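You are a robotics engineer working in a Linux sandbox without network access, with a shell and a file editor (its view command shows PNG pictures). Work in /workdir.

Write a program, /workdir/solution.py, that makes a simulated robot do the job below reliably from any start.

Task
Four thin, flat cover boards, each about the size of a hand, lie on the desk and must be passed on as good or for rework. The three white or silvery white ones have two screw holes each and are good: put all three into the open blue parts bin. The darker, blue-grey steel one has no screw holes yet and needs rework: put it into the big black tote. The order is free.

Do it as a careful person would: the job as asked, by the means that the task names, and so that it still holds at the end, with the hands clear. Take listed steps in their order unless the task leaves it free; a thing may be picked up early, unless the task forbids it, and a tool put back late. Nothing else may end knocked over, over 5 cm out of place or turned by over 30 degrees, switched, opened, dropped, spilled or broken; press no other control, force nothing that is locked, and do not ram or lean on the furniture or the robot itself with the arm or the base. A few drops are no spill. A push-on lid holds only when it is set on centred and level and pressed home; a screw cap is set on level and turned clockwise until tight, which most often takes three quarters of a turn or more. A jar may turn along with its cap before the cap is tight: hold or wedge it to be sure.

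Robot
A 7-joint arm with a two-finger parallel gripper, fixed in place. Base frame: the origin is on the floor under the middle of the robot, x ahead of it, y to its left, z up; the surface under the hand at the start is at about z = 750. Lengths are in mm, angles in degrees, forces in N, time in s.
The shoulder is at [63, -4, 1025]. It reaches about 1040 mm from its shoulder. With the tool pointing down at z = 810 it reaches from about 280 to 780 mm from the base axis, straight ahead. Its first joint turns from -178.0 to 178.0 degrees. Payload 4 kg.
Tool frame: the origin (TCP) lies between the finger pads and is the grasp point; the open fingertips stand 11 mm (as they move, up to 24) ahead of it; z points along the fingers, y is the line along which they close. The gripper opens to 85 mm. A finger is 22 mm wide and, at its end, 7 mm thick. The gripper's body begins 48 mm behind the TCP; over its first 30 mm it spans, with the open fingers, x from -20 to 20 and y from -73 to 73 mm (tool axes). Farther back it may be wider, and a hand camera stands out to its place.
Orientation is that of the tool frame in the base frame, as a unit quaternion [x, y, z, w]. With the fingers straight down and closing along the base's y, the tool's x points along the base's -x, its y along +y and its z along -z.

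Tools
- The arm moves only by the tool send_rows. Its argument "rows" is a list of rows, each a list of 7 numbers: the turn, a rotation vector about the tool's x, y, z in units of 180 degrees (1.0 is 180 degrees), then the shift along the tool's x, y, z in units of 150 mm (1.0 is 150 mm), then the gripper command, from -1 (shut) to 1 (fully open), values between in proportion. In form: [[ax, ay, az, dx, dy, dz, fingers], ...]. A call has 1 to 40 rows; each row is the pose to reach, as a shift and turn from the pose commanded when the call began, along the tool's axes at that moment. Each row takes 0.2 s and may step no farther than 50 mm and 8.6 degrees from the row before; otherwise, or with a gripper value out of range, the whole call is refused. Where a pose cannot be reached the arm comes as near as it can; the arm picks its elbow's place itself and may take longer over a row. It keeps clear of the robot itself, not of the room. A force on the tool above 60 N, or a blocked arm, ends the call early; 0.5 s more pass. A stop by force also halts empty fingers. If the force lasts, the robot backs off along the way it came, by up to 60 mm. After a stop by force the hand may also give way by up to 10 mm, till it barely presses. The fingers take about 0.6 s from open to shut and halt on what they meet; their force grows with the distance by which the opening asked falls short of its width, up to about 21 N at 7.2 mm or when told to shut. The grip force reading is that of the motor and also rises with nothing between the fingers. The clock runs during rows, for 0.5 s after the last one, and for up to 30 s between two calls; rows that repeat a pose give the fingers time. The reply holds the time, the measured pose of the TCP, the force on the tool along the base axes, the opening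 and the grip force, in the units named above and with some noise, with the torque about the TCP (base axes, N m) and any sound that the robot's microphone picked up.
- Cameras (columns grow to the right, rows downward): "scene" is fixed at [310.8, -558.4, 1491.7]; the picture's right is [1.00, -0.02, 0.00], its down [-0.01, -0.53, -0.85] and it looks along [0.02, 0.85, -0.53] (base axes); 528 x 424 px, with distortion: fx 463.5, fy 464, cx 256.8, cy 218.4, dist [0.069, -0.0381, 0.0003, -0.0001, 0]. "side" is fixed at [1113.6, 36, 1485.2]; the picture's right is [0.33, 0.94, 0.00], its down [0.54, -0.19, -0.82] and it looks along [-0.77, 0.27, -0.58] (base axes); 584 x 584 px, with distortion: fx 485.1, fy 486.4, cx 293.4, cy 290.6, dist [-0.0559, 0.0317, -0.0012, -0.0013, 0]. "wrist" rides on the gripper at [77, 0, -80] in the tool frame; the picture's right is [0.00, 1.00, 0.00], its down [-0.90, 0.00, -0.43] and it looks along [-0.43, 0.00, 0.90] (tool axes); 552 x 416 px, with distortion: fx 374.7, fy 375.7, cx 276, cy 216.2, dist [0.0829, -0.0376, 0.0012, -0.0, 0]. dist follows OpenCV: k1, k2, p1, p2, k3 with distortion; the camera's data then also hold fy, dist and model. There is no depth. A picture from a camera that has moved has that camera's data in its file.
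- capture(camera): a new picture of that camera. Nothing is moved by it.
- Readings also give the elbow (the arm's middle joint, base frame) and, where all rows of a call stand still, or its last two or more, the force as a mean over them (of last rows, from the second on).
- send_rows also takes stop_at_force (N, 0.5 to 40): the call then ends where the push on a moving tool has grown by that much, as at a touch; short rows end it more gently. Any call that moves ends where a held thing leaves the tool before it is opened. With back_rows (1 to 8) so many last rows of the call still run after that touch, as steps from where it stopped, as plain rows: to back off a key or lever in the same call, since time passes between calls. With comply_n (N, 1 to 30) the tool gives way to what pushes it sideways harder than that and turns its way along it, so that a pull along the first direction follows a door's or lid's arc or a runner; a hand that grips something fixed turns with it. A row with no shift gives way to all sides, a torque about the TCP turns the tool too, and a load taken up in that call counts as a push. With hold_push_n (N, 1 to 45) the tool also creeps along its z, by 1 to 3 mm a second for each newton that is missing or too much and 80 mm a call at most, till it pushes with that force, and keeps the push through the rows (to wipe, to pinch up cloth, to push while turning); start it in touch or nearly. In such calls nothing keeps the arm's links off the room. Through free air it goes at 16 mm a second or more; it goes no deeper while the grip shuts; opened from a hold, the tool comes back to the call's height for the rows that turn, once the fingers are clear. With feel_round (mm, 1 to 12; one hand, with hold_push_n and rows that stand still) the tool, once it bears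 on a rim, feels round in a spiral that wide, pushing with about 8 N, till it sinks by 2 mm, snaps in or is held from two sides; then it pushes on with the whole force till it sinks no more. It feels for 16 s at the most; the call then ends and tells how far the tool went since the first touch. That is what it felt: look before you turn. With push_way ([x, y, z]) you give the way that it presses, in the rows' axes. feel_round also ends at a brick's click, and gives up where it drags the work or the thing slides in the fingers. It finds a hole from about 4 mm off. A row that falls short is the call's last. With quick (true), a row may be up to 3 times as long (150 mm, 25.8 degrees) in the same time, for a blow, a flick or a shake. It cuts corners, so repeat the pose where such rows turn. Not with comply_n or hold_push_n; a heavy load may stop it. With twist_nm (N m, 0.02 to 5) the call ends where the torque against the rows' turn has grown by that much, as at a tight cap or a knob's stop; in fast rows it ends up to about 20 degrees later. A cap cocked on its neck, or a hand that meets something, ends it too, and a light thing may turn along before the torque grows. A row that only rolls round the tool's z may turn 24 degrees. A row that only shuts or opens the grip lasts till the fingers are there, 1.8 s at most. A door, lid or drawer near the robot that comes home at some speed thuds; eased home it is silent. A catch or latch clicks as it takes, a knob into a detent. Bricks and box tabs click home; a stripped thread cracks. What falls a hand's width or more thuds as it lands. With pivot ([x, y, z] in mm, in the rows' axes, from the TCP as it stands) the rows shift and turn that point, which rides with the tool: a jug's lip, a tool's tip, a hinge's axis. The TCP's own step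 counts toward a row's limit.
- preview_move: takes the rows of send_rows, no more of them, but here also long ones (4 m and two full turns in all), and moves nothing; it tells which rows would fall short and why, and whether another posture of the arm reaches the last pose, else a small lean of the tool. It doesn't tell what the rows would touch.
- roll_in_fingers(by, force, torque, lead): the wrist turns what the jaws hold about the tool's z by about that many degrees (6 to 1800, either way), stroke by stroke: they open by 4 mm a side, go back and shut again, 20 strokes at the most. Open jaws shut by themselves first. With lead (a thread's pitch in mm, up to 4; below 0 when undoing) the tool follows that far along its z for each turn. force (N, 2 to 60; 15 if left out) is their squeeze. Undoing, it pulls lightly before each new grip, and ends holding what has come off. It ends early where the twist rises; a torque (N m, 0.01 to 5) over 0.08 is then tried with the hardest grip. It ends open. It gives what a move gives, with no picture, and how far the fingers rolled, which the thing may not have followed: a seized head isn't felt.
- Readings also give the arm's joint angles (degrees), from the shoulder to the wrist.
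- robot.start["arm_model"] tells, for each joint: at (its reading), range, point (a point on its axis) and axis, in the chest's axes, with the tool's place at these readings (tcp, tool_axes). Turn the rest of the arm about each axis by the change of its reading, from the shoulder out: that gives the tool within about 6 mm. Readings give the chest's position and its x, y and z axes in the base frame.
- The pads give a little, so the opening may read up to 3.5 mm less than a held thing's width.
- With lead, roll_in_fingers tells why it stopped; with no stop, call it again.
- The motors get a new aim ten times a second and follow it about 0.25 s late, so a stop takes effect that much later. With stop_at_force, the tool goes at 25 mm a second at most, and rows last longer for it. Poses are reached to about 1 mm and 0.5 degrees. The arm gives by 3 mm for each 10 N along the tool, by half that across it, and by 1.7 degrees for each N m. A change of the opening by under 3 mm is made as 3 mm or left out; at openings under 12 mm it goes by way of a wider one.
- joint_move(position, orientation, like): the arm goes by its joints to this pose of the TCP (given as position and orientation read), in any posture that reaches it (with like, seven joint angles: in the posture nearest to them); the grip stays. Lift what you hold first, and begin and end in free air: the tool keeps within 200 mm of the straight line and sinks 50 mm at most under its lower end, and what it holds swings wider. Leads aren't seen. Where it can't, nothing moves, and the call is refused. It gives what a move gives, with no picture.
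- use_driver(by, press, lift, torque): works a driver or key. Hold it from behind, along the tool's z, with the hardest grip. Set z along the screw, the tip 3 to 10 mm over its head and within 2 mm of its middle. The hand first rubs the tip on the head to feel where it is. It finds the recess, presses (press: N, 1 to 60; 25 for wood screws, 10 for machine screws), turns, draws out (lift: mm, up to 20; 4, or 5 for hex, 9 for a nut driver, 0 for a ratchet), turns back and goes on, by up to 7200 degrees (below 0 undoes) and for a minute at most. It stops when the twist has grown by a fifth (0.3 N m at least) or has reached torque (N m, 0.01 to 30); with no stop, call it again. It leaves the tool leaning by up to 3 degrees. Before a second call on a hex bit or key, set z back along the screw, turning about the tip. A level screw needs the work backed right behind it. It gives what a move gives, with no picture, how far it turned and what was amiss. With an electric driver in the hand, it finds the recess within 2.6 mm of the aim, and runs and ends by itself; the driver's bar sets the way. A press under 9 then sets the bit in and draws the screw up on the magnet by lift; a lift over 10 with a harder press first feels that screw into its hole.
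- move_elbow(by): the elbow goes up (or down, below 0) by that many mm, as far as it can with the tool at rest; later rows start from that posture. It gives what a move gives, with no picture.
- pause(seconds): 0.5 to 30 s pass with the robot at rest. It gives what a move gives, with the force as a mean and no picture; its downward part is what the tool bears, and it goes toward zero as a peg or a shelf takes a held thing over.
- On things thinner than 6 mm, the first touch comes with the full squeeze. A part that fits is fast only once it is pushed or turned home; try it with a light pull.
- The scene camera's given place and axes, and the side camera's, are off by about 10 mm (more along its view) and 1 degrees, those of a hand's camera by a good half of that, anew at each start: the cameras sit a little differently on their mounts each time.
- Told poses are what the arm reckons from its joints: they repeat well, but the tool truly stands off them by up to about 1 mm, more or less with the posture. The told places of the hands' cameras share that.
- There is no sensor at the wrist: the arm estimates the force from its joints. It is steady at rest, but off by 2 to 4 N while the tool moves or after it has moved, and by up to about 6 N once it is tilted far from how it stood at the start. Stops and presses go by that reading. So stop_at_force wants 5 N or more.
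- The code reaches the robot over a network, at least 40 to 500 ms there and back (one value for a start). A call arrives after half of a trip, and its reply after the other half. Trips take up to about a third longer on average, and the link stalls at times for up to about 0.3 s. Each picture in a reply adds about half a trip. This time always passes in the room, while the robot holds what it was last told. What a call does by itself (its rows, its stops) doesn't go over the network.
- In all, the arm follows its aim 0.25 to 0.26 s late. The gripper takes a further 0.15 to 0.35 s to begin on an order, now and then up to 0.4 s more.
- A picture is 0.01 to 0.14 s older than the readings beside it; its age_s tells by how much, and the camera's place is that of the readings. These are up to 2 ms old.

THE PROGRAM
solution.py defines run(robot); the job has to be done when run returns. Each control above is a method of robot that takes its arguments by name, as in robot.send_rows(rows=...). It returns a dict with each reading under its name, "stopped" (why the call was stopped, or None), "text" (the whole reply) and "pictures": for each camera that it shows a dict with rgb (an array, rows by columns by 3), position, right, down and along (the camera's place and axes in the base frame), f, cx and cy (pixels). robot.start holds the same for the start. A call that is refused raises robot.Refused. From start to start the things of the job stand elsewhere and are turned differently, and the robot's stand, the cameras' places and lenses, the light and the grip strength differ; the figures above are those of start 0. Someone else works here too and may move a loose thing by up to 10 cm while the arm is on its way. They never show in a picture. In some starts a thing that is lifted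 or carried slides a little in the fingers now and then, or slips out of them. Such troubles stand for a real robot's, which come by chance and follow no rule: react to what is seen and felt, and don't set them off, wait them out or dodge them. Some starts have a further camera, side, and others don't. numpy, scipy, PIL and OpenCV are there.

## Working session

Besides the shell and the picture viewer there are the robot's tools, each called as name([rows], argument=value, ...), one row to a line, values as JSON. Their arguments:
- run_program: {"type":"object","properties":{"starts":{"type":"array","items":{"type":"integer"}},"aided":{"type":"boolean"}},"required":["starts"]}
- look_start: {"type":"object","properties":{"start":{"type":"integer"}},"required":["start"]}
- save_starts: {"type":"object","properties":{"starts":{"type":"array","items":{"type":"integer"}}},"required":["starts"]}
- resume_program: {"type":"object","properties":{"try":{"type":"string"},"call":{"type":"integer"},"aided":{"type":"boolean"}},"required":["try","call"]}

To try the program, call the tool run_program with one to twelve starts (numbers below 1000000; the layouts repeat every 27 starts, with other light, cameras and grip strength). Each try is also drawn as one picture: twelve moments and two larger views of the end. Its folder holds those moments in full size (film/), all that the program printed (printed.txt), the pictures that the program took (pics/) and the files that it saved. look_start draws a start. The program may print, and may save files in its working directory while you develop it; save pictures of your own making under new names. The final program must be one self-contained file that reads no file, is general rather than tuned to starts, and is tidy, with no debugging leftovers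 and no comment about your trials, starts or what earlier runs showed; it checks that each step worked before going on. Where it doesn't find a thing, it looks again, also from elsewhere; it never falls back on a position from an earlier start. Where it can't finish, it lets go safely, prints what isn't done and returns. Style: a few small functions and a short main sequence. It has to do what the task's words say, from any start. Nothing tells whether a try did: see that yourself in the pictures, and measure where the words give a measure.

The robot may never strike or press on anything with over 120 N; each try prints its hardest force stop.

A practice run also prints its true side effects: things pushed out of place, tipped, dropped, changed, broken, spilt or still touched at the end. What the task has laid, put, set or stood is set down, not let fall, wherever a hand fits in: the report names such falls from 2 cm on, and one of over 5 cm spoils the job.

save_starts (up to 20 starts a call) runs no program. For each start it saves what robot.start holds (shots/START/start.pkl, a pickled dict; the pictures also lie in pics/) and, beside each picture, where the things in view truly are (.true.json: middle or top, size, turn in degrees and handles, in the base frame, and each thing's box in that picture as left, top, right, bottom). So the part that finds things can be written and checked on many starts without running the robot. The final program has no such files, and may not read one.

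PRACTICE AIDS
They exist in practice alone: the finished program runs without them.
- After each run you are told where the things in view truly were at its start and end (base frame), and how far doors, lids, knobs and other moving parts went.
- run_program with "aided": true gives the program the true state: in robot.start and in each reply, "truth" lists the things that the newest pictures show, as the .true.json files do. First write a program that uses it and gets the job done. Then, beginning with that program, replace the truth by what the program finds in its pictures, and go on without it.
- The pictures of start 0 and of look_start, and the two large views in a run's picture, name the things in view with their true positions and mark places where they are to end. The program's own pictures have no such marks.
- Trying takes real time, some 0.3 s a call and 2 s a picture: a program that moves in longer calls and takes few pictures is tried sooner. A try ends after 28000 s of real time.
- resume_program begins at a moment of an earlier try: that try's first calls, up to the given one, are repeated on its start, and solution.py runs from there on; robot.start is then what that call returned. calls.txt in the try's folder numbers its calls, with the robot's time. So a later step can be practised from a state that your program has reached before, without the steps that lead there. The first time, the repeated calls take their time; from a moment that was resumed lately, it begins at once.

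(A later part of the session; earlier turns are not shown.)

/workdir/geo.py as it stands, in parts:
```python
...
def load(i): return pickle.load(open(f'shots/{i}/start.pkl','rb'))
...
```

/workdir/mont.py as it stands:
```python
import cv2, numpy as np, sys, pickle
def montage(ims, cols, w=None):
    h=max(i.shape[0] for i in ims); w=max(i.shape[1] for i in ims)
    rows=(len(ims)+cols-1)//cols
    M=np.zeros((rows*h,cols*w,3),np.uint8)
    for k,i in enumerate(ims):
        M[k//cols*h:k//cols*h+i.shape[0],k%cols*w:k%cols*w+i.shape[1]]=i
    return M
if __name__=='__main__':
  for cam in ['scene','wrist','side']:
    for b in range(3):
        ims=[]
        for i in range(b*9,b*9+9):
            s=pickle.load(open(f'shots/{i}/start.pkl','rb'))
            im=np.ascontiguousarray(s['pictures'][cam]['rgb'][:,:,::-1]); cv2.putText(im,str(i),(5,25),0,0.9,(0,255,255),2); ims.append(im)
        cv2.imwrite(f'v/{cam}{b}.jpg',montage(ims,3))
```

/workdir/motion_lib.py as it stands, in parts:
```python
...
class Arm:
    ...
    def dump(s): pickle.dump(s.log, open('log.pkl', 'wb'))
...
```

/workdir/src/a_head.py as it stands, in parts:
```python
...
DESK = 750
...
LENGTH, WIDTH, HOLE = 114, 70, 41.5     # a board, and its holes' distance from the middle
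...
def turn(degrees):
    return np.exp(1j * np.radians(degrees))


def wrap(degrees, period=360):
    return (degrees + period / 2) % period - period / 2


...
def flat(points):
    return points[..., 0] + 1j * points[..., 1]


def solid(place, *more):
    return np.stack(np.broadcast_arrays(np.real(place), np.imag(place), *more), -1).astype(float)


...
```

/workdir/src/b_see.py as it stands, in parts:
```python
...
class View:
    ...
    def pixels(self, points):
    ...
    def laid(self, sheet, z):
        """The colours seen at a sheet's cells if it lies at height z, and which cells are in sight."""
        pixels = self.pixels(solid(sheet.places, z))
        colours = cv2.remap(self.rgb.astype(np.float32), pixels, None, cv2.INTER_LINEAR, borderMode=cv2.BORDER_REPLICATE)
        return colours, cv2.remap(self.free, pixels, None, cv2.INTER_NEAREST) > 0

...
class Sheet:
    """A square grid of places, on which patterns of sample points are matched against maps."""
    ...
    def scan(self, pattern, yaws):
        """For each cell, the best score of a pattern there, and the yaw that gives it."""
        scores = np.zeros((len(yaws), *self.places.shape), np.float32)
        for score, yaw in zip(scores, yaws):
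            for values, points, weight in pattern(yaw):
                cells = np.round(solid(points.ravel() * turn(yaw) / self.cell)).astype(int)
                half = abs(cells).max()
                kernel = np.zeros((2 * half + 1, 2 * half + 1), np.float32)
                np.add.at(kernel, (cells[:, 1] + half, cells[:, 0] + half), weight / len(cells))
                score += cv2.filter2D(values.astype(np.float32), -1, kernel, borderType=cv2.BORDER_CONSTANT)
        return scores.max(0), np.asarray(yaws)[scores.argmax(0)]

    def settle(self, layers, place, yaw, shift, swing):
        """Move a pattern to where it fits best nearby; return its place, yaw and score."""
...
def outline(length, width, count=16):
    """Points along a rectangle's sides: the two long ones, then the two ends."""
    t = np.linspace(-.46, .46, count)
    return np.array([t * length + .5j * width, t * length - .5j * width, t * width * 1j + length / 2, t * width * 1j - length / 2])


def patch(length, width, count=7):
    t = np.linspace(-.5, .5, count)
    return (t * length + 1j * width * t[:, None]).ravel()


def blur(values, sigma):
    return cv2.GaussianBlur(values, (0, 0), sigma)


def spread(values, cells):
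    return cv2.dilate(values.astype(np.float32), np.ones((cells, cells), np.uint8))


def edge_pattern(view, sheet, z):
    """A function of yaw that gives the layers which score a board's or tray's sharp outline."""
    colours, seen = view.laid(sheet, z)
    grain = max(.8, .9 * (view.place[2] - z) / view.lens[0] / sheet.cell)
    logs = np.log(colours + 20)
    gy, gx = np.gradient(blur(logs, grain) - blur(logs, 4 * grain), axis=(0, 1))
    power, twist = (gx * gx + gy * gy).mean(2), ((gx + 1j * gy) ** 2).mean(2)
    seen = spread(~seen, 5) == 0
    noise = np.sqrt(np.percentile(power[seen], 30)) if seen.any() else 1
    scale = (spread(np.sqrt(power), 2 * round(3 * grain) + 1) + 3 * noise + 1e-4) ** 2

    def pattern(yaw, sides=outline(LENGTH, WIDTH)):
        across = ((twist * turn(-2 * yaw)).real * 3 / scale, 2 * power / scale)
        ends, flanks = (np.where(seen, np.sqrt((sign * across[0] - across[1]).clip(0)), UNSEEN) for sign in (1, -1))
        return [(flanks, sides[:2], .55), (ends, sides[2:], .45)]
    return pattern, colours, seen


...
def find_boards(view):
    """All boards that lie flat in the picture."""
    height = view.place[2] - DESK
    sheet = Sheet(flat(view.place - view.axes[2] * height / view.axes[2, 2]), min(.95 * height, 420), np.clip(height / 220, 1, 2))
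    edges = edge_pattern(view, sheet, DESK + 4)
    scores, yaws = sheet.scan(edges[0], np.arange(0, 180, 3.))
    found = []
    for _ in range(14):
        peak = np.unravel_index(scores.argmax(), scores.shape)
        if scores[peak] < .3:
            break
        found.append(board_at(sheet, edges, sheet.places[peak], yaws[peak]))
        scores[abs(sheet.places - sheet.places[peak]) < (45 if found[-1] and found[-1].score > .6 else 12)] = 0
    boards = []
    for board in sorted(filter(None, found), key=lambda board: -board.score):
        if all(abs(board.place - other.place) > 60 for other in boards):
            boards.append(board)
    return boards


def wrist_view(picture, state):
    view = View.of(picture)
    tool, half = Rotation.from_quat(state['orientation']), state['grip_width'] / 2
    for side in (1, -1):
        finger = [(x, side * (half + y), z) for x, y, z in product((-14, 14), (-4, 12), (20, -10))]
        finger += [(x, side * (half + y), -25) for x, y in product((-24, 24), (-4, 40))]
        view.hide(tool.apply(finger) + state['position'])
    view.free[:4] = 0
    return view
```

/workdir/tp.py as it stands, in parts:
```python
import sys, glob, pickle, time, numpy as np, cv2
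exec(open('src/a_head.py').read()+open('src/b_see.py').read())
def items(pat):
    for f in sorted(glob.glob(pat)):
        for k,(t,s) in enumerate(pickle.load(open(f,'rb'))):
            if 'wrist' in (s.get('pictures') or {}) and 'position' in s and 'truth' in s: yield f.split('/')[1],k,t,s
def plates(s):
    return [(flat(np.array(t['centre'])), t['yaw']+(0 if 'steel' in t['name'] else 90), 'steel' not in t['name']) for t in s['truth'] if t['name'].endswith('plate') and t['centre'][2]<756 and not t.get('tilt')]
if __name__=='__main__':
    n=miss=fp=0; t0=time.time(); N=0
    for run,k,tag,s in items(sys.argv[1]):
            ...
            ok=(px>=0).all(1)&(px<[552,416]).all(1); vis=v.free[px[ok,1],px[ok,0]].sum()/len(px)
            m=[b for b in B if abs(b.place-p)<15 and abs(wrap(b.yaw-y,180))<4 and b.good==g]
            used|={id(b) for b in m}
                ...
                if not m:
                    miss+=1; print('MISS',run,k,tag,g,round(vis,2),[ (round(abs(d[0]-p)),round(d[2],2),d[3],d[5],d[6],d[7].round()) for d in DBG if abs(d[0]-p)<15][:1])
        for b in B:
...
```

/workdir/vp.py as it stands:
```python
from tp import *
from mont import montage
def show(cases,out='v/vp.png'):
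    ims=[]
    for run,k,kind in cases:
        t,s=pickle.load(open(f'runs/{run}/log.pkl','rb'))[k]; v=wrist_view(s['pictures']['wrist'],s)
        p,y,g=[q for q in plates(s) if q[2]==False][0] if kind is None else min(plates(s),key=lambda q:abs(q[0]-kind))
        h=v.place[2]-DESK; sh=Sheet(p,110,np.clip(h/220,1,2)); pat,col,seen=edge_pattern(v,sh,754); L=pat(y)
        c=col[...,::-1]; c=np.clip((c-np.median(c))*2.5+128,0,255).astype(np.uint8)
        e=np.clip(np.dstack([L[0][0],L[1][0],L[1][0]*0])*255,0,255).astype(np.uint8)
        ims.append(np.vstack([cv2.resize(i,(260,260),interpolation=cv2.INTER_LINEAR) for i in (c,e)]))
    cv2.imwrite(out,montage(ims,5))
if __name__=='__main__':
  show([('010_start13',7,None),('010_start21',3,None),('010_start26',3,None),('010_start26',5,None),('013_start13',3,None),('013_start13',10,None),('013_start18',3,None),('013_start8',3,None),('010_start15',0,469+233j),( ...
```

View /workdir/v/vp.png

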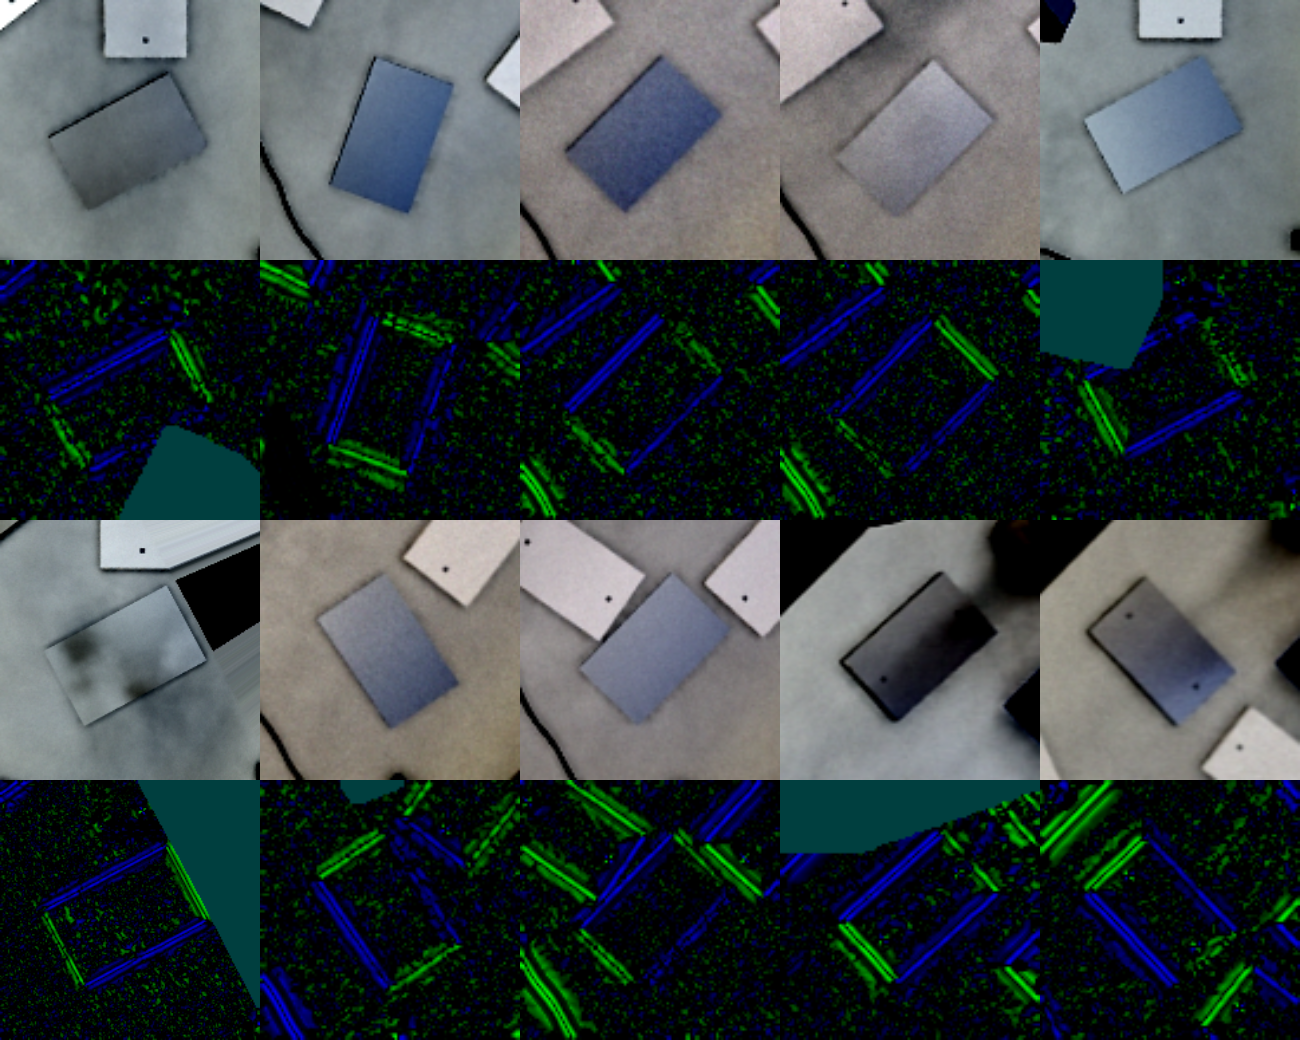

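```bash
cd /workdir && python - <<'EOF'
s=open('src/b_see.py').read()
i=s.index('def edge_pattern'); j=s.index('def wrist_view')
new='''class Edges:
    """The straight, sharp edges of a picture, laid on a sheet at one height."""

    def __init__(self, view, sheet, z):
        self.sheet, self.maps = sheet, {}
        self.colours, seen = view.laid(sheet, z)
        self.seen = spread(~seen, 5) == 0
        self.grain = max(.9, .9 * (view.place[2] - z) / view.lens[0] / sheet.cell)
        logs = np.log(self.colours + 20)
        shade = blur(np.dstack([logs.mean(2), 1.5 * (logs[..., 2] - logs[..., 0])]), self.grain)
        self.gy, self.gx = np.gradient(shade, axis=(0, 1)) * self.seen[..., None]
        strength = np.sqrt((self.gx ** 2 + self.gy ** 2).sum(2))
        noise = np.percentile(strength[self.seen], 30) if self.seen.any() else 1
        self.scale = .55 * spread(strength, 2 * round(2 * self.grain) + 1) + .5 * noise + 1e-4

    def along(self, yaw):
        """How clearly, from 0 to 1, an edge runs through each cell in that direction."""
        yaw = 3 * round(yaw / 3) % 180
        if yaw not in self.maps:
            way = turn(yaw)
            line = kernel_of(np.linspace(-9, 9, 40) * way / self.sheet.cell)
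            step = cv2.filter2D(self.gy * np.float32(way.real) - self.gx * np.float32(way.imag), -1, line)
            step = cv2.magnitude(*cv2.split(step))
            self.maps[yaw] = np.where(self.seen, (step - blur(step, 3 * self.grain)).clip(0) / self.scale, np.float32(UNSEEN))
        return self.maps[yaw]

    def rectangle(self, yaw, length=LENGTH, width=WIDTH):
        sides = outline(length, width)
        return [(self.along(yaw), sides[:2], .55), (self.along(yaw + 90), sides[2:], .45)]

    def holes(self, place, yaw):
        """Where a board's screw holes show as small dark spots, and how many of their places are in sight."""
        grey = blur(self.colours.mean(2), .7)
        size = 2 * round(5 / self.sheet.cell) + 1
        depth = 1 - grey / cv2.morphologyEx(grey, cv2.MORPH_CLOSE, np.ones((size, size), np.uint8)).clip(1)
        holes, in_sight = [], 0
        for expected in place + np.array([HOLE, -HOLE]) * turn(yaw):
            near = abs(self.sheet.places - expected) < 7
            if near.any() and self.seen[near].all():
                in_sight += 1
                deepest = depth[near].max()
                DEP.append(deepest)
                if deepest > .1:
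                    holes.append(np.average(self.sheet.places[near], weights=(depth[near] - .4 * deepest).clip(0)))
        return np.array(holes), in_sight

    def board(self, place, yaw, shift=4, swing=3):
        """The board whose outline lies near that place and yaw, or None."""
        layers, read = self.rectangle(yaw), self.sheet.read
        place, yaw, score = self.sheet.settle(layers, place, yaw, shift, swing)
        sides = place + outline(LENGTH, WIDTH) * turn(yaw)
        marks = np.vstack([read(layers[0][0], sides[:2]), read(layers[1][0], sides[2:])])
        marks = [mark[shown].mean() for mark, shown in zip(marks, read(self.seen, sides) > .99) if shown.sum() > 4]
        holes, in_sight = self.holes(place, yaw)
        face = np.array([read(self.colours[..., i], place + patch(90, 50) * turn(yaw)) for i in range(3)])
        face = np.median(face, axis=1) / np.percentile(self.colours[self.seen], 90)
        DBG.append((place, yaw, score, np.round(marks, 2), 0, len(holes), in_sight, face*100))
        if len(marks) < 3 or np.mean(marks) < .3 or min(marks) < .08 or face.min() < .45 or not in_sight:
            return None
        if len(holes) == 2:
            return Board(holes.mean(), np.angle(holes[0] - holes[1], deg=True), True, holes, score + .3)
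        return Board(place, yaw, len(holes) > 0 if len(holes) or in_sight == 2 else None, holes, score)


UNSEEN = .15


@dataclass
class Board:
    place: complex
    yaw: float
    good: bool
    holes: np.ndarray
    score: float


DBG = []; DEP = []

def find_boards(view):
    """All boards that lie flat in the picture."""
    height = view.place[2] - DESK
    sheet = Sheet(flat(view.place - view.axes[2] * height / view.axes[2, 2]), min(.9 * height, 400), np.clip(height / 220, 1, 2))
    edges = Edges(view, sheet, DESK + 4)
    scores, yaws = sheet.scan(edges.rectangle, np.arange(0, 180, 3.))
    scores *= blur(edges.colours.min(2), 10 / sheet.cell) > .4 * np.percentile(edges.colours[edges.seen], 90)
    found = []
    for _ in range(20):
        peak = np.unravel_index(scores.argmax(), scores.shape)
        if scores[peak] < .2:
            break
        found.append(edges.board(sheet.places[peak], yaws[peak]))
        scores[abs(sheet.places - sheet.places[peak]) < (50 if found[-1] and found[-1].score > .55 else 12)] = 0
    boards = []
    for board in sorted(filter(None, found), key=lambda board: -board.score):
        if all(abs(board.place - other.place) > 60 for other in boards):
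            boards.append(board)
    return boards


'''
s=s[:i]+new+s[j:]
s=s.replace('''                cells = np.round(solid(points.ravel() * turn(yaw) / self.cell)).astype(int)
                half = abs(cells).max()
                kernel = np.zeros((2 * half + 1, 2 * half + 1), np.float32)
                np.add.at(kernel, (cells[:, 1] + half, cells[:, 0] + half), weight / len(cells))
                score += cv2.filter2D(values.astype(np.float32), -1, kernel, borderType=cv2.BORDER_CONSTANT)
''','''                kernel = kernel_of(points * turn(yaw) / self.cell)
                score += weight * cv2.filter2D(values, -1, kernel, borderType=cv2.BORDER_CONSTANT)
''')
s=s.replace('''def blur(values''','''def kernel_of(offsets):
    """A filter kernel that takes the mean over those offsets (in cells)."""
    cells = np.round(solid(offsets.ravel())).astype(int)
    half = abs(cells).max()
    kernel = np.zeros((2 * half + 1, 2 * half + 1), np.float32)
    np.add.at(kernel, (cells[:, 1] + half, cells[:, 0] + half), 1 / len(cells))
    return kernel


def blur(values''')
open('src/b_see.py','w').write(s)
s=open('tp.py').read()
s=s.replace("abs(b.place-p)<15","abs(b.place-p)<20").replace("b.good==g]","b.good in (g,None)]").replace("(round(abs(d[0]-p)),round(d[2],2),d[3],d[5],d[6],d[7].round())","f'{abs(d[0]-p):.0f} {d[2]:.2f} {d[3]} {d[5]} {d[6]} {d[7].round()}'").replace("abs(d[0]-p)<15","abs(d[0]-p)<20")
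s=s.replace("n+=1\n","n+=1\n                if m: SC.append((g,m[0].score))\n").replace("n=miss=fp=0;","n=miss=fp=0; SC=[];")
s+="    for g in (0,1): print(g,np.percentile([x for k,x in SC if k==g],[0,5,25,50,100]).round(2))\n"
open('tp.py','w').write(s)
EOF
python tp.py 'runs/01[03]*/log.pkl'
```

```text
FP 010_start13 0 start False (365+162j) 0.4 [1.09 0.17 0.09] 0 (0, 2) [61. 60. 54.] 112
FP 010_start13 2 sweep1 True (533+371j) 0.38 [0.35 0.08 0.96 0.2 ] 0 (1, 2) [83. 83. 81.] 290
FP 010_start13 3 sweep2 True (533-222j) 0.4 [0.09 0.35 1.02 0.23] 0 (1, 2) [66. 67. 66.] 178
FP 010_start13 3 sweep2 True (817+158j) 0.39 [0.1  0.59 0.98] 0 (1, 1) [93. 94. 92.] 169
FP 010_start13 3 sweep2 False (365-4j) 0.37 [0.16 1.02 0.08 0.1 ] 0 (0, 2) [59. 58. 52.] 125
MISS 010_start13 7 over2 False 1.0 ['9 0.43 [0.68 0.44 0.   0.58] 0 2 [83. 85. 87.]']
MISS 010_start13 8 near False 1.0 ['5 0.37 [0.01 0.62 0.   0.88] 0 2 [88. 91. 92.]']
FP 010_start13 8 near None (526+273j) 0.32 [0.9  0.25 0.27] 0 (0, 1) [73. 58. 62.] 200
FP 010_start13 8 near False (618+49j) 0.32 [0.11 0.46 0.1  0.62] 0 (0, 2) [95. 98. 99.] 71
FP 010_start14 0 start False (200+124j) 0.35 [0.86 0.16 0.18] 0 (0, 2) [57. 53. 45.] 277
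FP 010_start14 0 start True (148+659j) 0.35 [0.34 0.1  0.87 0.14] 0 (1, 2) [80. 79. 74.] 256
FP 010_start14 1 sweep0 False (-357+447j) 0.35 [0.15 0.78 0.09 0.34] 0 (0, 2) [68. 61. 50.] 641
FP 010_start14 5 over False (373+461j) 0.33 [0.32 0.53 0.08 0.33] 0 (0, 2) [92. 91. 89.] 82
FP 010_start14 5 over True (313+392j) 0.3 [0.09 0.09 0.1  1.  ] 0 (1, 2) [97. 96. 94.] 59
FP 010_start14 7 over2 True (485+721j) 0.38 [0.22 0.87 0.89 0.09] 0 (1, 2) [93. 91. 86.] 138
FP 010_start14 7 over2 None (115+466j) 0.36 [0.09 0.98 0.2 ] 0 (0, 1) [61. 55. 45.] 171
FP 010_start14 8 near False (367+551j) 0.34 [0.09 0.91 0.12] 0 (0, 2) [87. 86. 84.] 71
FP 010_start15 0 start True (150+591j) 0.36 [0.35 0.09 0.91 0.16] 0 (1, 2) [83. 84. 79.] 249
FP 010_start15 0 start None (-19+432j) 0.36 [0.11 0.96 0.1 ] 0 (0, 1) [57. 54. 48.] 283
FP 010_start15 0 start False (542+387j) 0.35 [0.87 0.2  0.15 0.11] 0 (0, 2) [ 98. 100. 101.] 78
FP 010_start15 0 start False (199+116j) 0.34 [0.94 0.14 0.11 0.1 ] 0 (0, 2) [56. 53. 47.] 256
FP 010_start15 2 sweep1 True (429+712j) 0.37 [0.11 0.36 0.2  0.86] 0 (1, 2) [91. 91. 88.] 242
FP 010_start15 2 sweep1 True (152+594j) 0.36 [0.33 0.09 0.95 0.16] 0 (1, 2) [83. 85. 80.] 252
FP 010_start15 3 sweep2 None (510+629j) 0.42 [0.17 0.82 0.94] 0 (0, 1) [96. 97. 94.] 191
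FP 010_start15 3 sweep2 False (550+192j) 0.4 [0.32 0.24 0.87 0.2 ] 0 (0, 2) [77. 77. 77.] 100
FP 010_start15 5 over None (539+198j) 0.34 [0.12 0.29 0.89] 0 (0, 1) [81. 81. 80.] 88
FP 010_start17 0 start True (935-32j) 0.31 [0.12 0.53 0.77] 0 (1, 1) [76. 72. 65.] 514
FP 010_start17 1 sweep0 True (180+630j) 0.37 [0.32 0.09 0.95 0.18] 0 (1, 2) [82. 81. 74.] 256
FP 010_start18 0 start False (538+203j) 0.34 [0.11 0.31 0.88 0.11] 0 (0, 2) [87. 84. 81.] 146
FP 010_start21 0 start None (546+151j) 0.39 [0.2  0.95 0.24] 0 (0, 1) [72. 72. 75.] 58
FP 010_start21 0 start False (193+58j) 0.36 [1.   0.08 0.19 0.17] 0 (0, 2) [53. 51. 45.] 249
FP 010_start21 1 sweep0 True (159+536j) 0.35 [0.27 0.9  0.14] 0 (1, 1) [94. 94. 92.] 251
FP 010_start21 2 sweep1 True (425+639j) 0.39 [0.11 0.45 0.15 0.9 ] 0 (1, 2) [92. 93. 90.] 206
FP 010_start21 2 sweep1 True (143+526j) 0.38 [0.35 0.08 0.97 0.18] 0 (1, 2) [83. 87. 82.] 263
FP 010_start21 2 sweep1 False (321+206j) 0.36 [1.02 0.09 0.14 0.1 ] 0 (0, 2) [101. 102. 102.] 89
FP 010_start21 2 sweep1 False (17+376j) 0.33 [0.84 0.11 0.14] 0 (0, 2) [57. 55. 49.] 284
FP 010_start21 3 sweep2 False (557+110j) 0.42 [0.17 0.38 1.01 0.33] 0 (0, 2) [61. 58. 58.] 72
FP 010_start21 3 sweep2 False (323+212j) 0.37 [1.03 0.09 0.14 0.15] 0 (0, 2) [97. 99. 99.] 85
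FP 010_start21 3 sweep2 False (310+124j) 0.37 [0.09 1.02 0.14 0.16] 0 (0, 2) [55. 53. 48.] 167
FP 010_start21 5 over True (321+212j) 0.33 [0.96 0.08 0.1  0.1 ] 0 (1, 2) [95. 97. 96.] 84
FP 010_start21 7 over2 True (351+48j) 0.34 [0.13 0.1  1.04] 0 (1, 1) [53. 51. 45.] 166
FP 010_start22 0 start False (552+248j) 0.36 [0.09 0.13 0.96 0.38] 0 (0, 2) [69. 69. 66.] 119
FP 010_start22 1 sweep0 True (-138+555j) 0.63 [0.19 0.81 0.11 0.14] 0 (2, 2) [51. 50. 45.] 442
FP 010_start22 1 sweep0 True (145+656j) 0.36 [0.34 0.09 0.93 0.16] 0 (1, 2) [88. 88. 85.] 240
FP 010_start26 0 start True (144+525j) 0.64 [0.32 0.09 0.88 0.13] 0 (2, 2) [86. 84. 82.] 238
FP 010_start26 1 sweep0 True (156+516j) 0.62 [0.32 0.73 0.16] 0 (2, 2) [97. 96. 92.] 223
FP 010_start26 2 sweep1 True (138+521j) 0.36 [0.31 0.1  0.89 0.2 ] 0 (1, 2) [88. 83. 81.] 240
FP 010_start26 3 sweep2 None (263+160j) 0.38 [0.17 1.   0.13] 0 (0, 1) [55. 52. 47.] 188
MISS 010_start26 5 over False 1.0 ['8 0.48 [0.73 0.38 0.04 0.71] 0 2 [90. 90. 92.]']
FP 010_start26 6 tote None (-109+633j) 0.37 [0.73 0.08 0.54] 0 (0, 1) [49. 48. 47.] 508
MISS 010_start26 8 near True 1.0 ['4 0.39 [0.   0.79 0.67 0.05] 2 2 [103. 101. 101.]']
FP 010_start26 8 near False (415+490j) 0.27 [0.1  0.08 0.88] 0 (0, 2) [72. 72. 73.] 30
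FP 010_start3 1 sweep0 True (494+215j) 0.35 [0.15 0.37 0.93] 0 (1, 1) [72. 78. 87.] 9
FP 010_start6 0 start True (183+625j) 0.65 [0.33 0.1  0.96 0.1 ] 0 (2, 2) [83. 81. 75.] 248
FP 010_start6 1 sweep0 False (-271+489j) 0.39 [0.2  0.48 0.13 0.76] 0 (0, 2) [96. 90. 78.] 623
FP 010_start6 2 sweep1 True (449+736j) 0.43 [0.14 0.42 0.37 0.85] 0 (1, 2) [92. 90. 83.] 153
FP 010_start6 2 sweep1 True (179+623j) 0.33 [0.32 0.12 0.91 0.08] 0 (1, 2) [84. 83. 77.] 250
FP 010_start6 4 bin False (965+278j) 0.38 [0.23 0.7  0.48 0.09] 0 (0, 2) [75. 74. 74.] 423
MISS 010_start6 5 over True 1.0 ['10 0.49 [0.6  0.51 0.05 0.77] 2 2 [107. 105. 103.]']
MISS 010_start6 5 over True 0.89 ['6 0.50 [0.91 0.91 0.  ] 2 2 [121. 119. 117.]']
FP 010_start6 5 over False (362+329j) 0.39 [0.92 0.17 0.13 0.26] 0 (0, 2) [97. 96. 93.] 108
MISS 010_start6 7 over2 True 1.0 ['4 0.47 [0.11 0.86 0.91 0.01] 2 2 [119. 118. 115.]']
FP 010_start6 7 over2 False (557+265j) 0.41 [0.18 0.45 0.89 0.18] 0 (0, 2) [87. 86. 81.] 100
FP 010_start6 7 over2 None (204+386j) 0.38 [0.11 1.01 0.15] 0 (0, 1) [64. 60. 50.] 155
FP 010_start6 8 near None (382+443j) 0.38 [0.45 0.85 0.16] 0 (0, 1) [114. 113. 110.] 32
FP 010_start6 8 near None (283+447j) 0.28 [0.11 0.67 0.13] 0 (0, 1) [96. 95. 90.] 67
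FP 013_start13 0 start False (365+162j) 0.4 [1.09 0.17 0.09] 0 (0, 2) [61. 60. 54.] 112
FP 013_start13 1 cross None (366-98j) 0.38 [0.14 1.03 0.11] 0 (0, 1) [56. 54. 48.] 175
FP 013_start13 3 sweep1 None (641-7j) 0.4 [0.8  0.08 0.96] 0 (0, 1) [111. 113. 115.] 32
FP 013_start13 3 sweep1 True (516+364j) 0.38 [0.53 0.13 0.99 0.15] 0 (1, 2) [84. 83. 80.] 283
FP 013_start13 4 sweep2 None (792+254j) 0.41 [0.2  0.49 0.97] 0 (0, 1) [86. 87. 84.] 199
FP 013_start13 6 tote True (450+337j) 0.38 [0.2  0.34 0.92 0.08] 0 (1, 2) [108. 110. 108.] 249
MISS 013_start13 8 near True 1.0 ['5 0.59 [0.76 0.68 0.02 0.85] 2 2 [105. 107. 108.]']
FP 013_start13 8 near None (265+142j) 0.55 [0.99 0.11 0.96] 0 (0, 1) [69. 67. 59.] 193
FP 013_start13 8 near False (455+89j) 0.46 [0.76 0.57 0.35] 0 (0, 2) [106. 108. 109.] 5
FP 013_start13 8 near None (352+219j) 0.43 [1.07 0.4  0.1 ] 0 (0, 1) [65. 63. 55.] 164
MISS 013_start13 10 near False 1.0 ['5 0.42 [0.4  0.45 0.01 0.81] 0 2 [90. 93. 94.]']
FP 013_start17 0 start True (935-32j) 0.31 [0.12 0.53 0.77] 0 (1, 1) [76. 72. 65.] 514
FP 013_start17 2 sweep0 True (332+832j) 0.34 [0.8  0.12 0.21 0.2 ] 0 (1, 1) [92. 86. 78.] 320
FP 013_start17 3 sweep1 True (183+632j) 0.37 [0.32 0.12 0.96 0.13] 0 (1, 2) [93. 89. 82.] 256
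FP 013_start17 3 sweep1 None (137+580j) 0.37 [0.33 0.96 0.09] 0 (0, 1) [96. 93. 88.] 242
FP 013_start17 3 sweep1 None (166+416j) 0.36 [0.08 0.99 0.09] 0 (0, 1) [63. 58. 49.] 139
FP 013_start17 4 sweep2 None (363+317j) 0.38 [1.   0.09 0.18] 0 (0, 1) [96. 94. 90.] 107
MISS 013_start17 5 bin True 1.0 ['1 0.56 [0.48 0.8  0.86 0.06] 2 2 [118. 116. 111.]']
FP 013_start17 5 bin False (810+573j) 0.49 [0.73 0.95 0.12 0.1 ] 0 (0, 2) [ 87. 114. 134.] 346
FP 013_start17 6 tote False (-235+1066j) 0.48 [0.56 0.12 0.36 0.98] 0 (0, 2) [81. 75. 61.] 851
FP 013_start17 7 over None (593+223j) 0.34 [0.1  0.33 0.83] 0 (0, 1) [67. 65. 61.] 89
MISS 013_start17 8 near True 1.0 ['2 0.57 [0.66 0.56 1.09 0.04] 2 2 [100.  98.  95.]']
FP 013_start17 8 near True (360+321j) 0.42 [0.99 0.09 0.41 0.14] 0 (1, 2) [97. 95. 91.] 101
FP 013_start17 10 near None (438+362j) 0.36 [0.47 0.09 1.  ] 0 (0, 1) [92. 91. 87.] 88
FP 013_start18 0 start False (538+203j) 0.34 [0.11 0.31 0.88 0.11] 0 (0, 2) [87. 84. 81.] 146
FP 013_start18 1 cross None (399+266j) 0.38 [0.49 0.1  0.81] 0 (0, 1) [118. 115. 113.] 33
FP 013_start18 2 sweep0 False (-97+666j) 0.36 [0.13 0.54 0.69 0.08] 0 (0, 2) [97. 94. 87.] 479
FP 013_start18 3 sweep1 True (155+618j) 0.36 [0.26 0.13 0.97 0.14] 0 (1, 2) [87. 84. 80.] 272
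FP 013_start18 4 sweep2 True (453+714j) 0.5 [0.42 0.67 0.77 0.2 ] 0 (1, 2) [62. 59. 54.] 173
FP 013_start18 4 sweep2 True (490+647j) 0.45 [0.12 0.69 0.88 0.12] 0 (1, 2) [98. 96. 90.] 122
FP 013_start18 5 bin False (771+539j) 0.46 [0.63 0.9  0.1  0.09] 0 (0, 2) [ 91. 112. 133.] 285
FP 013_start18 6 tote True (-229+975j) 0.7 [0.44 0.81 0.09 0.15] 0 (2, 2) [82. 79. 75.] 786
FP 013_start18 6 tote True (-280+1020j) 0.42 [0.21 0.49 0.24 0.92] 0 (1, 2) [76. 70. 58.] 854
FP 013_start18 7 over False (443+314j) 0.32 [0.13 0.1  0.24 0.87] 0 (0, 2) [94. 93. 90.] 94
FP 013_start18 8 near True (386+252j) 0.37 [0.49 0.09 0.82] 0 (1, 1) [101.  99.  96.] 21
FP 013_start18 10 near None (540+389j) 0.27 [0.47 0.67 0.11] 0 (0, 1) [96. 94. 92.] 62
FP 013_start22 0 start False (552+248j) 0.36 [0.09 0.13 0.96 0.38] 0 (0, 2) [69. 69. 66.] 119
FP 013_start22 2 sweep0 True (145+667j) 0.62 [0.36 0.09 0.72 0.15] 0 (2, 2) [91. 93. 88.] 244
FP 013_start22 3 sweep1 False (291+387j) 0.38 [1.04 0.14 0.11 0.13] 0 (0, 2) [ 99. 100. 100.] 60
FP 013_start22 3 sweep1 True (145+672j) 0.37 [0.33 0.1  0.96 0.15] 0 (1, 2) [85. 85. 83.] 246
FP 013_start22 3 sweep1 False (98+621j) 0.37 [0.1  0.34 0.97 0.08] 0 (0, 2) [90. 91. 89.] 259
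FP 013_start22 4 sweep2 None (345+339j) 0.36 [1.01 0.08 0.13] 0 (0, 1) [100. 101. 101.] 108
FP 013_start22 5 bin None (533+440j) 0.4 [0.54 0.83 0.11] 0 (0, 1) [110. 112. 114.] 27
FP 013_start22 5 bin True (565+154j) 0.39 [0.67 0.15 0.2  0.52] 0 (1, 2) [64. 46. 77.] 193
FP 013_start22 7 over False (383+298j) 0.37 [1.06 0.08 0.1  0.11] 0 (0, 2) [97. 99. 98.] 65
FP 013_start22 8 near None (159+428j) 0.45 [0.17 0.99 0.43] 0 (0, 1) [65. 62. 54.] 132
FP 013_start22 8 near True (319+265j) 0.36 [0.12 0.97 0.54] 0 (1, 1) [56. 54. 46.] 136
FP 013_start22 8 near False (326+358j) 0.34 [1.   0.1  0.1  0.09] 0 (0, 2) [97. 99. 98.] 96
FP 013_start22 10 near True (201+521j) 0.33 [0.17 0.15 0.08 0.97] 0 (1, 2) [95. 96. 94.] 115
FP 013_start22 10 near True (132+428j) 0.32 [0.09 0.12 0.97] 0 (1, 1) [73. 70. 61.] 159
FP 013_start3 1 cross False (282+394j) 0.36 [1.   0.09 0.12 0.13] 0 (0, 2) [ 94.  99. 100.] 150
FP 013_start3 2 sweep0 True (329+826j) 0.33 [0.81 0.11 0.14 0.2 ] 0 (1, 2) [84. 85. 82.] 334
FP 013_start3 3 sweep1 False (321+353j) 0.44 [1.04 0.13 0.15 0.46] 0 (0, 2) [ 93.  99. 100.] 98
FP 013_start3 3 sweep1 True (177+629j) 0.37 [0.33 0.11 0.96 0.17] 0 (1, 2) [80. 84. 80.] 292
FP 013_start3 3 sweep1 None (131+577j) 0.37 [0.33 0.94 0.1 ] 0 (0, 1) [85. 90. 89.] 320
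FP 013_start3 4 sweep2 True (535+168j) 0.38 [0.78 0.2  0.44] 0 (1, 2) [83. 87. 88.] 69
FP 013_start3 5 bin False (806+576j) 0.5 [0.75 0.93 0.1  0.09] 0 (0, 2) [ 78. 108. 135.] 288
FP 013_start3 6 tote False (-242+1061j) 0.49 [0.61 0.12 0.37 0.95] 0 (0, 2) [51. 52. 45.] 879
FP 013_start3 7 over None (319+355j) 0.43 [0.97 0.09 0.53] 0 (0, 1) [90. 95. 96.] 100
FP 013_start3 7 over True (589+252j) 0.33 [0.18 0.88 0.11 0.09] 0 (1, 2) [80. 84. 83.] 100
FP 013_start8 0 start True (26+189j) 0.37 [1.   0.12 0.09 0.19] 0 (1, 2) [48. 47. 49.] 419
FP 013_start8 1 cross None (188+92j) 0.35 [0.88 0.11 0.14] 0 (0, 1) [62. 58. 50.] 290
FP 013_start8 2 sweep0 None (110+398j) 0.38 [0.31 1.   0.1 ] 0 (0, 1) [67. 63. 57.] 243
FP 013_start8 3 sweep1 None (123+567j) 0.35 [0.28 0.96 0.33] 0 (0, 1) [87. 86. 83.] 244
FP 013_start8 3 sweep1 None (262+859j) 0.34 [0.93 0.09 0.09] 0 (0, 1) [95. 93. 88.] 364
FP 013_start8 5 bin False (781+530j) 0.43 [0.62 0.81 0.12 0.09] 0 (0, 2) [ 87. 110. 133.] 269
FP 013_start8 6 tote None (144+1057j) 0.42 [0.63 0.09 0.84] 0 (0, 1) [65. 57. 45.] 594
FP 013_start8 8 near False (170+345j) 0.34 [0.08 0.96 0.09 0.17] 0 (0, 2) [69. 64. 56.] 210
FP 013_start8 8 near None (199+416j) 0.32 [0.97 0.09 0.09] 0 (0, 1) [93. 92. 91.] 152
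FP 013_start8 8 near False (273+370j) 0.31 [0.1  0.12 0.28 0.84] 0 (0, 2) [96. 94. 94.] 117
FP 013_start8 8 near True (177+495j) 0.29 [0.29 0.17 0.62] 0 (1, 1) [92. 90. 88.] 170
FP 013_start8 10 near False (604+409j) 0.36 [0.36 0.81 0.09] 0 (0, 2) [84. 84. 84.] 95
213 11 127 1.139968263216255
0 [0.35 0.4  0.52 0.58 0.77]
1 [0.42 0.76 0.87 0.98 1.25]
```

```bash
cd /workdir && python - <<'EOF'
s=open('src/b_see.py').read()
i=s.index('    def rectangle'); j=s.index('    def holes')
s=s[:i]+'''    def rectangle(self, yaw, length=LENGTH, width=WIDTH):
        """The layers that score a rectangle's outline."""
        sides = outline(length, width)
        return [(blur(spread(self.along(yaw + 90 * i), 3), .7), sides[2 * i:2 * i + 2], .5) for i in (0, 1)]

'''+s[j:]
i=s.index('    def board(self'); j=s.index('UNSEEN = ')
s=s[:i]+'''    def board(self, place, yaw, shift=4, swing=3):
        """The board whose outline lies near that place and yaw, or None."""
        read = self.sheet.read
        place, yaw, _ = self.sheet.settle(self.rectangle(yaw), place, yaw, shift, swing)
        marks, slips = [], np.linspace(-2.5, 2.5, 11)[:, None]
        for side, across in zip(outline(LENGTH, WIDTH, 24), (1j, 1j, 1, 1)):
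            side = side[read(self.seen, place + side * turn(yaw)) > .99]
            if len(side) > 7:
                values = read(self.along(yaw + 90 * (across == 1)), place + (side + slips * across) * turn(yaw))
                marks.append(np.median(values, axis=1).max())
        inside = place + patch(LENGTH - 20, WIDTH - 20, 11) * turn(yaw)
        face = np.median([read(self.colours[..., i], inside) for i in range(3)], axis=1) / self.bright
        rough = np.percentile(read(self.strength, inside), 90)
        holes, in_sight = self.holes(place, yaw)
        score = np.prod(marks) ** (1 / len(marks)) if marks else 0
        DBG.append((place, yaw, score, np.round(marks, 2), rough, len(holes), in_sight, face*100, DEP[len(DEP)-in_sight:]))
        if len(marks) < 3 or score < .3 or face.min() < .45 or rough > .02 or not in_sight:
            return None
        if len(holes) == 2:
            return Board(holes.mean(), np.angle(holes[0] - holes[1], deg=True), True, holes, score + .3)
        return Board(place, yaw, len(holes) > 0 if len(holes) or in_sight == 2 else None, holes, score)


'''+s[j:]
s=s.replace('''        strength = np.sqrt((self.gx ** 2 + self.gy ** 2).sum(2))
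        noise = np.percentile(strength[self.seen], 30) if self.seen.any() else 1
        self.scale = .55 * spread(strength,''','''        self.strength = np.sqrt((self.gx ** 2 + self.gy ** 2).sum(2))
        self.bright = np.percentile(view.rgb[view.free > 0], 90)
        noise = np.percentile(self.strength[self.seen], 30) if self.seen.any() else 1
        self.scale = .55 * spread(self.strength,''')
s=s.replace("> .4 * np.percentile(edges.colours[edges.seen], 90)","> .4 * edges.bright").replace("if scores[peak] < .2:","if scores[peak] < .3:").replace("found[-1].score > .55","found[-1].score > .6")
open('src/b_see.py','w').write(s)
EOF
cat > tq.py <<'EOF'
from tp import *
from multiprocessing import Pool
cv2.setNumThreads(1)
def job(a):
    run,k,tag,s=a; v=wrist_view(s['pictures']['wrist'],s); DBG.clear(); B=find_boards(v); P=plates(s); out=[]; ms=[]
    for d in DBG:
        m=[q for q in P if abs(q[0]-d[0])<18 and abs(wrap(q[1]-d[1],180))<4]
        acc=[b for b in B if abs(b.place-d[0])<8 and abs(wrap(b.yaw-d[1],180))<5]
        out.append(dict(run=run,k=k,tag=tag,true=m[0][2] if m else None,score=d[2],marks=d[3],rough=d[4],nh=d[5],ins=d[6],face=d[7],dep=d[8],place=d[0],acc=bool(acc),near=min([abs(q[0]-d[0]) for q in P],default=999)))
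    for p,y,g in P:
        px=v.pixels(solid(p+outline(114,70)*turn(y),754)).reshape(-1,2).round().astype(int)
        ok=(px>=0).all(1)&(px<[552,416]).all(1); vis=v.free[px[ok,1],px[ok,0]].sum()/len(px)
        if vis>.85: ms.append((run,k,tag,g,[b.good for b in B if abs(b.place-p)<20 and abs(wrap(b.yaw-y,180))<4]))
    return out,ms
if __name__=='__main__':
    A=[a for a in items(sys.argv[1]) if a[2]!='hover' and a[3]['grip_width']>75]
    R=Pool(2).map(job,A); C=[c for r in R for c in r[0]]; M=[m for r in R for m in r[1]]
    pickle.dump((C,M),open('v/cands.pkl','wb'))
    print('plates',len(M),'missed',[m[:4] for m in M if not m[4]][:15],'wrong',[m[:4] for m in M if m[4] and m[4][0] not in (m[3],None)][:15])
    pc=lambda x:np.percentile(x,[0,2,10,50,90,98,100]).round(3) if len(x) else None
    for name,S in (('steel',[c for c in C if c['true'] is False and c['acc']]),('white',[c for c in C if c['true'] and c['acc']]),('fp',[c for c in C if c['true'] is None and c['acc']])):
        print(name,len(S),'score',pc([c['score'] for c in S]),'\n  rough',pc([c['rough'] for c in S]),'\n  face',pc([c['face'].min() for c in S]),'\n  dep',pc([d for c in S for d in c['dep']]))
    for c in sorted([c for c in C if c['true'] is None and c['acc']],key=lambda c:-c['score'])[:12]: print(c['run'],c['k'],c['tag'],np.round(c['place']),round(c['near']),c['marks'],round(c['rough'],3),c['nh'],c['ins'],c['face'].round())
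EOF
python tq.py 'runs/01[03]*/log.pkl'
```

```text
plates 213 missed [('010_start14', 8, 'near', False), ('010_start15', 0, 'start', True), ('010_start15', 3, 'sweep2', True), ('010_start15', 4, 'bin', True), ('010_start21', 3, 'sweep2', True), ('010_start21', 4, 'bin', True), ('010_start21', 7, 'over2', True), ('010_start6', 8, 'near', False), ('013_start13', 4, 'sweep2', True), ('013_start17', 4, 'sweep2', True), ('013_start17', 5, 'bin', True), ('013_start18', 10, 'near', False), ('013_start22', 4, 'sweep2', True), ('013_start3', 4, 'sweep2', True), ('013_start8', 4, 'sweep2', True)] wrong []
steel 69 score [0.172 0.266 0.463 0.66  0.77  0.833 0.859] 
  rough [0.004 0.004 0.005 0.006 0.012 0.017 0.019] 
  face [64.463 65.74  71.385 84.513 92.727 95.011 96.852] 
  dep [0.001 0.001 0.003 0.008 0.022 0.045 0.061]
white 179 score [0.482 0.603 0.685 0.835 0.905 0.969 0.997] 
  rough [0.002 0.002 0.003 0.005 0.012 0.018 0.019] 
  face [ 75.19   81.015  93.859 107.46  114.562 120.002 134.086] 
  dep [0.022 0.13  0.195 0.26  0.334 0.473 0.566]
fp 33 score [0.304 0.305 0.309 0.395 0.543 0.625 0.681] 
  rough [0.002 0.003 0.005 0.01  0.016 0.018 0.019] 
  face [ 45.026  45.176  47.813  92.734 109.501 112.099 112.181] 
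  dep [0.    0.001 0.003 0.01  0.041 0.167 0.258]
013_start3 5 bin (565+413j) 3 [0.83 0.58 0.66] 0.003 1 1 [106. 112. 116.]
013_start22 5 bin (533+440j) 28 [0.64 0.81 0.4 ] 0.007 0 1 [109. 110. 112.]
010_start15 3 sweep2 (510+629j) 192 [0.23 0.9  0.95] 0.011 0 1 [97. 97. 94.]
013_start13 8 near (265+142j) 193 [1.02 0.17 0.98] 0.008 0 1 [67. 65. 57.]
010_start3 1 sweep0 (547+137j) 102 [0.9  0.42 0.29] 0.01 0 1 [ 95. 100. 101.]
010_start13 3 sweep2 (817+140j) 164 [0.11 0.86 0.97] 0.009 0 1 [94. 95. 93.]
010_start17 1 sweep0 (124+162j) 303 [0.12 0.92 0.86] 0.005 0 2 [61. 59. 58.]
013_start13 3 sweep1 (641-7j) 32 [0.91 0.1  1.  ] 0.002 0 1 [111. 113. 115.]
013_start22 8 near (159+428j) 132 [0.2  0.98 0.46] 0.011 0 1 [65. 62. 54.]
013_start13 8 near (330+241j) 195 [0.39 0.22 1.06] 0.016 0 1 [68. 65. 59.]
010_start6 5 over (536+284j) 73 [0.74 0.21 0.57] 0.007 0 1 [93. 92. 88.]
010_start6 8 near (387+455j) 39 [0.6  0.85 0.16] 0.005 0 1 [114. 112. 110.]
```

```bash
cd /workdir && python - <<'EOF'
s=open('src/b_see.py').read()
i=s.index('        if len(marks) < 3 or score'); j=s.index('UNSEEN = ')
s=s[:i]+'''        if len(marks) < 3 or face.min() < .5 or rough > .06:
            return None
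        if len(holes) == 2 and score > .4:
            return Board(holes.mean(), np.angle(holes[0] - holes[1], deg=True), True, holes, score + .3)
        if score > .42 and (len(marks) == 4 and in_sight == 2 or len(holes) == in_sight == 1):
            return Board(place, yaw, len(holes) > 0, holes, score)
        return None


'''+s[j:]
open('src/b_see.py','w').write(s)
EOF
python tq.py 'runs/0[01][0346-9]*/log.pkl'
```

```text
plates 357 missed [('004_start21', 5, 'pre778', False), ('006_start21', 10, 'lean', True), ('006_start21', 11, 'touch', True), ('007_start13', 11, 'x', True), ('007_start13', 14, 'x', True), ('007_start13', 17, 'x', True), ('007_start48', 13, 'x', False), ('010_start13', 8, 'near', False), ('010_start14', 8, 'near', False), ('010_start6', 8, 'near', False), ('013_start17', 5, 'bin', True), ('013_start22', 10, 'near', False), ('013_start3', 4, 'sweep2', True), ('013_start8', 10, 'near', False)] wrong [('007_start7', 11, 'x', False)]
steel 110 score [0.172 0.365 0.481 0.676 0.776 0.834 0.859] 
  rough [0.004 0.004 0.005 0.008 0.019 0.025 0.029] 
  face [64.463 65.152 70.918 85.572 90.955 94.917 96.852] 
  dep [0.001 0.001 0.003 0.01  0.023 0.051 0.109]
white 334 score [0.482 0.595 0.686 0.831 0.902 0.949 0.997] 
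  rough [0.002 0.002 0.003 0.005 0.014 0.037 0.054] 
  face [ 61.011  77.96   92.109 105.304 113.526 120.408 134.086] 
  dep [0.022 0.14  0.204 0.281 0.458 0.497 0.586]
fp 5 score [0.477 0.48  0.489 0.681 0.811 0.831 0.835] 
  rough [0.003 0.003 0.004 0.006 0.029 0.029 0.029] 
  face [ 81.415  82.225  85.465  92.05  102.155 105.122 105.864] 
  dep [0.    0.002 0.011 0.342 0.465 0.505 0.515]
007_start12 14 x (478+456j) 105 [0.85 0.84 0.81 0.85] 0.006 2 2 [97. 97. 99.]
007_start48 13 x (317+390j) 40 [0.8  0.87 0.6  0.87] 0.006 2 2 [92. 94. 96.]
013_start3 5 bin (565+413j) 3 [0.83 0.58 0.66] 0.003 1 1 [106. 112. 116.]
010_start13 3 sweep2 (817+158j) 168 [0.18 0.76 0.95] 0.028 1 1 [93. 95. 92.]
010_start6 7 over2 (556+264j) 100 [0.27 0.45 0.91 0.47] 0.029 0 2 [87. 86. 81.]
```

```bash
cd /workdir && cat > t3.py <<'EOF'
from vp import *
C,M=pickle.load(open('v/cands.pkl','rb'))
for m in M:
    if not m[4] or m[4][0]!=m[3]:
        c=[c for c in C if (c['run'],c['k'])==m[:2] and c['true']==m[3] and not c['acc'] or (c['run'],c['k'])==m[:2] and c['true']==m[3]==False]
        print(m[:4],[(f"{c['score']:.2f} {c['marks']} r{c['rough']:.3f} {c['nh']}/{c['ins']} {c['face'].min():.0f} {np.round(c['dep'],2)}") for c in c[:1]])
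show([('010_start13',8,None),('010_start14',8,None),('010_start6',8,None),('013_start22',10,None),('013_start8',10,None),('007_start7',11,None),('013_start17',5,510+257j),('013_start3',4,494+224j),('007_start48',13,None),('004_start21',5,None)])
EOF
python t3.py
```

```text
('004_start21', 5, 'pre778', False) ['0.26 [0.41 0.07 0.6 ] r0.022 0/2 84 [0.04 0.03]']
('006_start21', 10, 'lean', True) []
('006_start21', 11, 'touch', True) []
('007_start13', 11, 'x', True) ['0.00 [0.82 0.79 0.   0.06] r0.016 1/2 99 [0.2  0.01]']
('007_start13', 14, 'x', True) ['0.00 [0.84 0.85 0.   0.04] r0.015 1/2 101 [0.33 0.01]']
('007_start13', 17, 'x', True) ['0.00 [0.87 0.83 0.   0.91] r0.011 2/2 101 [0.42 0.5 ]']
('007_start48', 13, 'x', False) []
('007_start7', 11, 'x', False) ['0.46 [0.67 0.33 0.31 0.65] r0.026 1/2 91 [0.11 0.01]']
('010_start13', 8, 'near', False) ['0.35 [0.69 0.68 0.04 0.84] r0.016 0/2 87 [0.04 0.02]']
('010_start14', 8, 'near', False) ['0.66 [0.88 0.44 0.74] r0.020 0/2 90 [0.01 0.  ]']
('010_start6', 8, 'near', False) ['0.46 [0.52 0.44 0.43] r0.028 0/2 92 [0.02 0.02]']
('013_start17', 5, 'bin', True) ['0.53 [0.87 0.92 0.92 0.11] r0.066 2/2 111 [0.23 0.19]']
('013_start22', 10, 'near', False) ['0.50 [0.43 0.63 0.47] r0.013 0/2 86 [0.02 0.04]']
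('013_start3', 4, 'sweep2', True) ['0.73 [0.86 0.88 0.83 0.45] r0.061 2/2 108 [0.32 0.27]']
('013_start8', 10, 'near', False) ['0.70 [0.84 0.5  0.83] r0.019 0/2 89 [0.01 0.01]']Traceback (most recent call last):
  File "/workdir/t3.py", line 7, in <module>
    show([('010_start13',8,None),('010_start14',8,None),('010_start6',8,None),('013_start22',10,None),('013_start8',10,None),('007_start7',11,None),('013_start17',5,510+257j),('013_start3',4,494+224j),('007_start48',13,None),('004_start21',5,None)])
    ~~~~^^^^^^^^^^^^^^^^^^^^^^^^^^^^^^^^^^^^^^^^^^^^^^^^^^^^^^^^^^^^^^^^^^^^^^^^^^^^^^^^^^^^^^^^^^^^^^^^^^^^^^^^^^^^^^^^^^^^^^^^^^^^^^^^^^^^^^^^^^^^^^^^^^^^^^^^^^^^^^^^^^^^^^^^^^^^^^^^^^^^^^^^^^^^^^^^^^^^^^^^^^^^^^^^^^^^^^^^^^^^^^^^^^^^^^^^^^^^^^^^^
  File "/workdir/vp.py", line 8, in show
    h=v.place[2]-DESK; sh=Sheet(p,110,np.clip(h/220,1,2)); pat,col,seen=edge_pattern(v,sh,754); L=pat(y)
                                                                        ^^^^^^^^^^^^
NameError: name 'edge_pattern' is not defined
```

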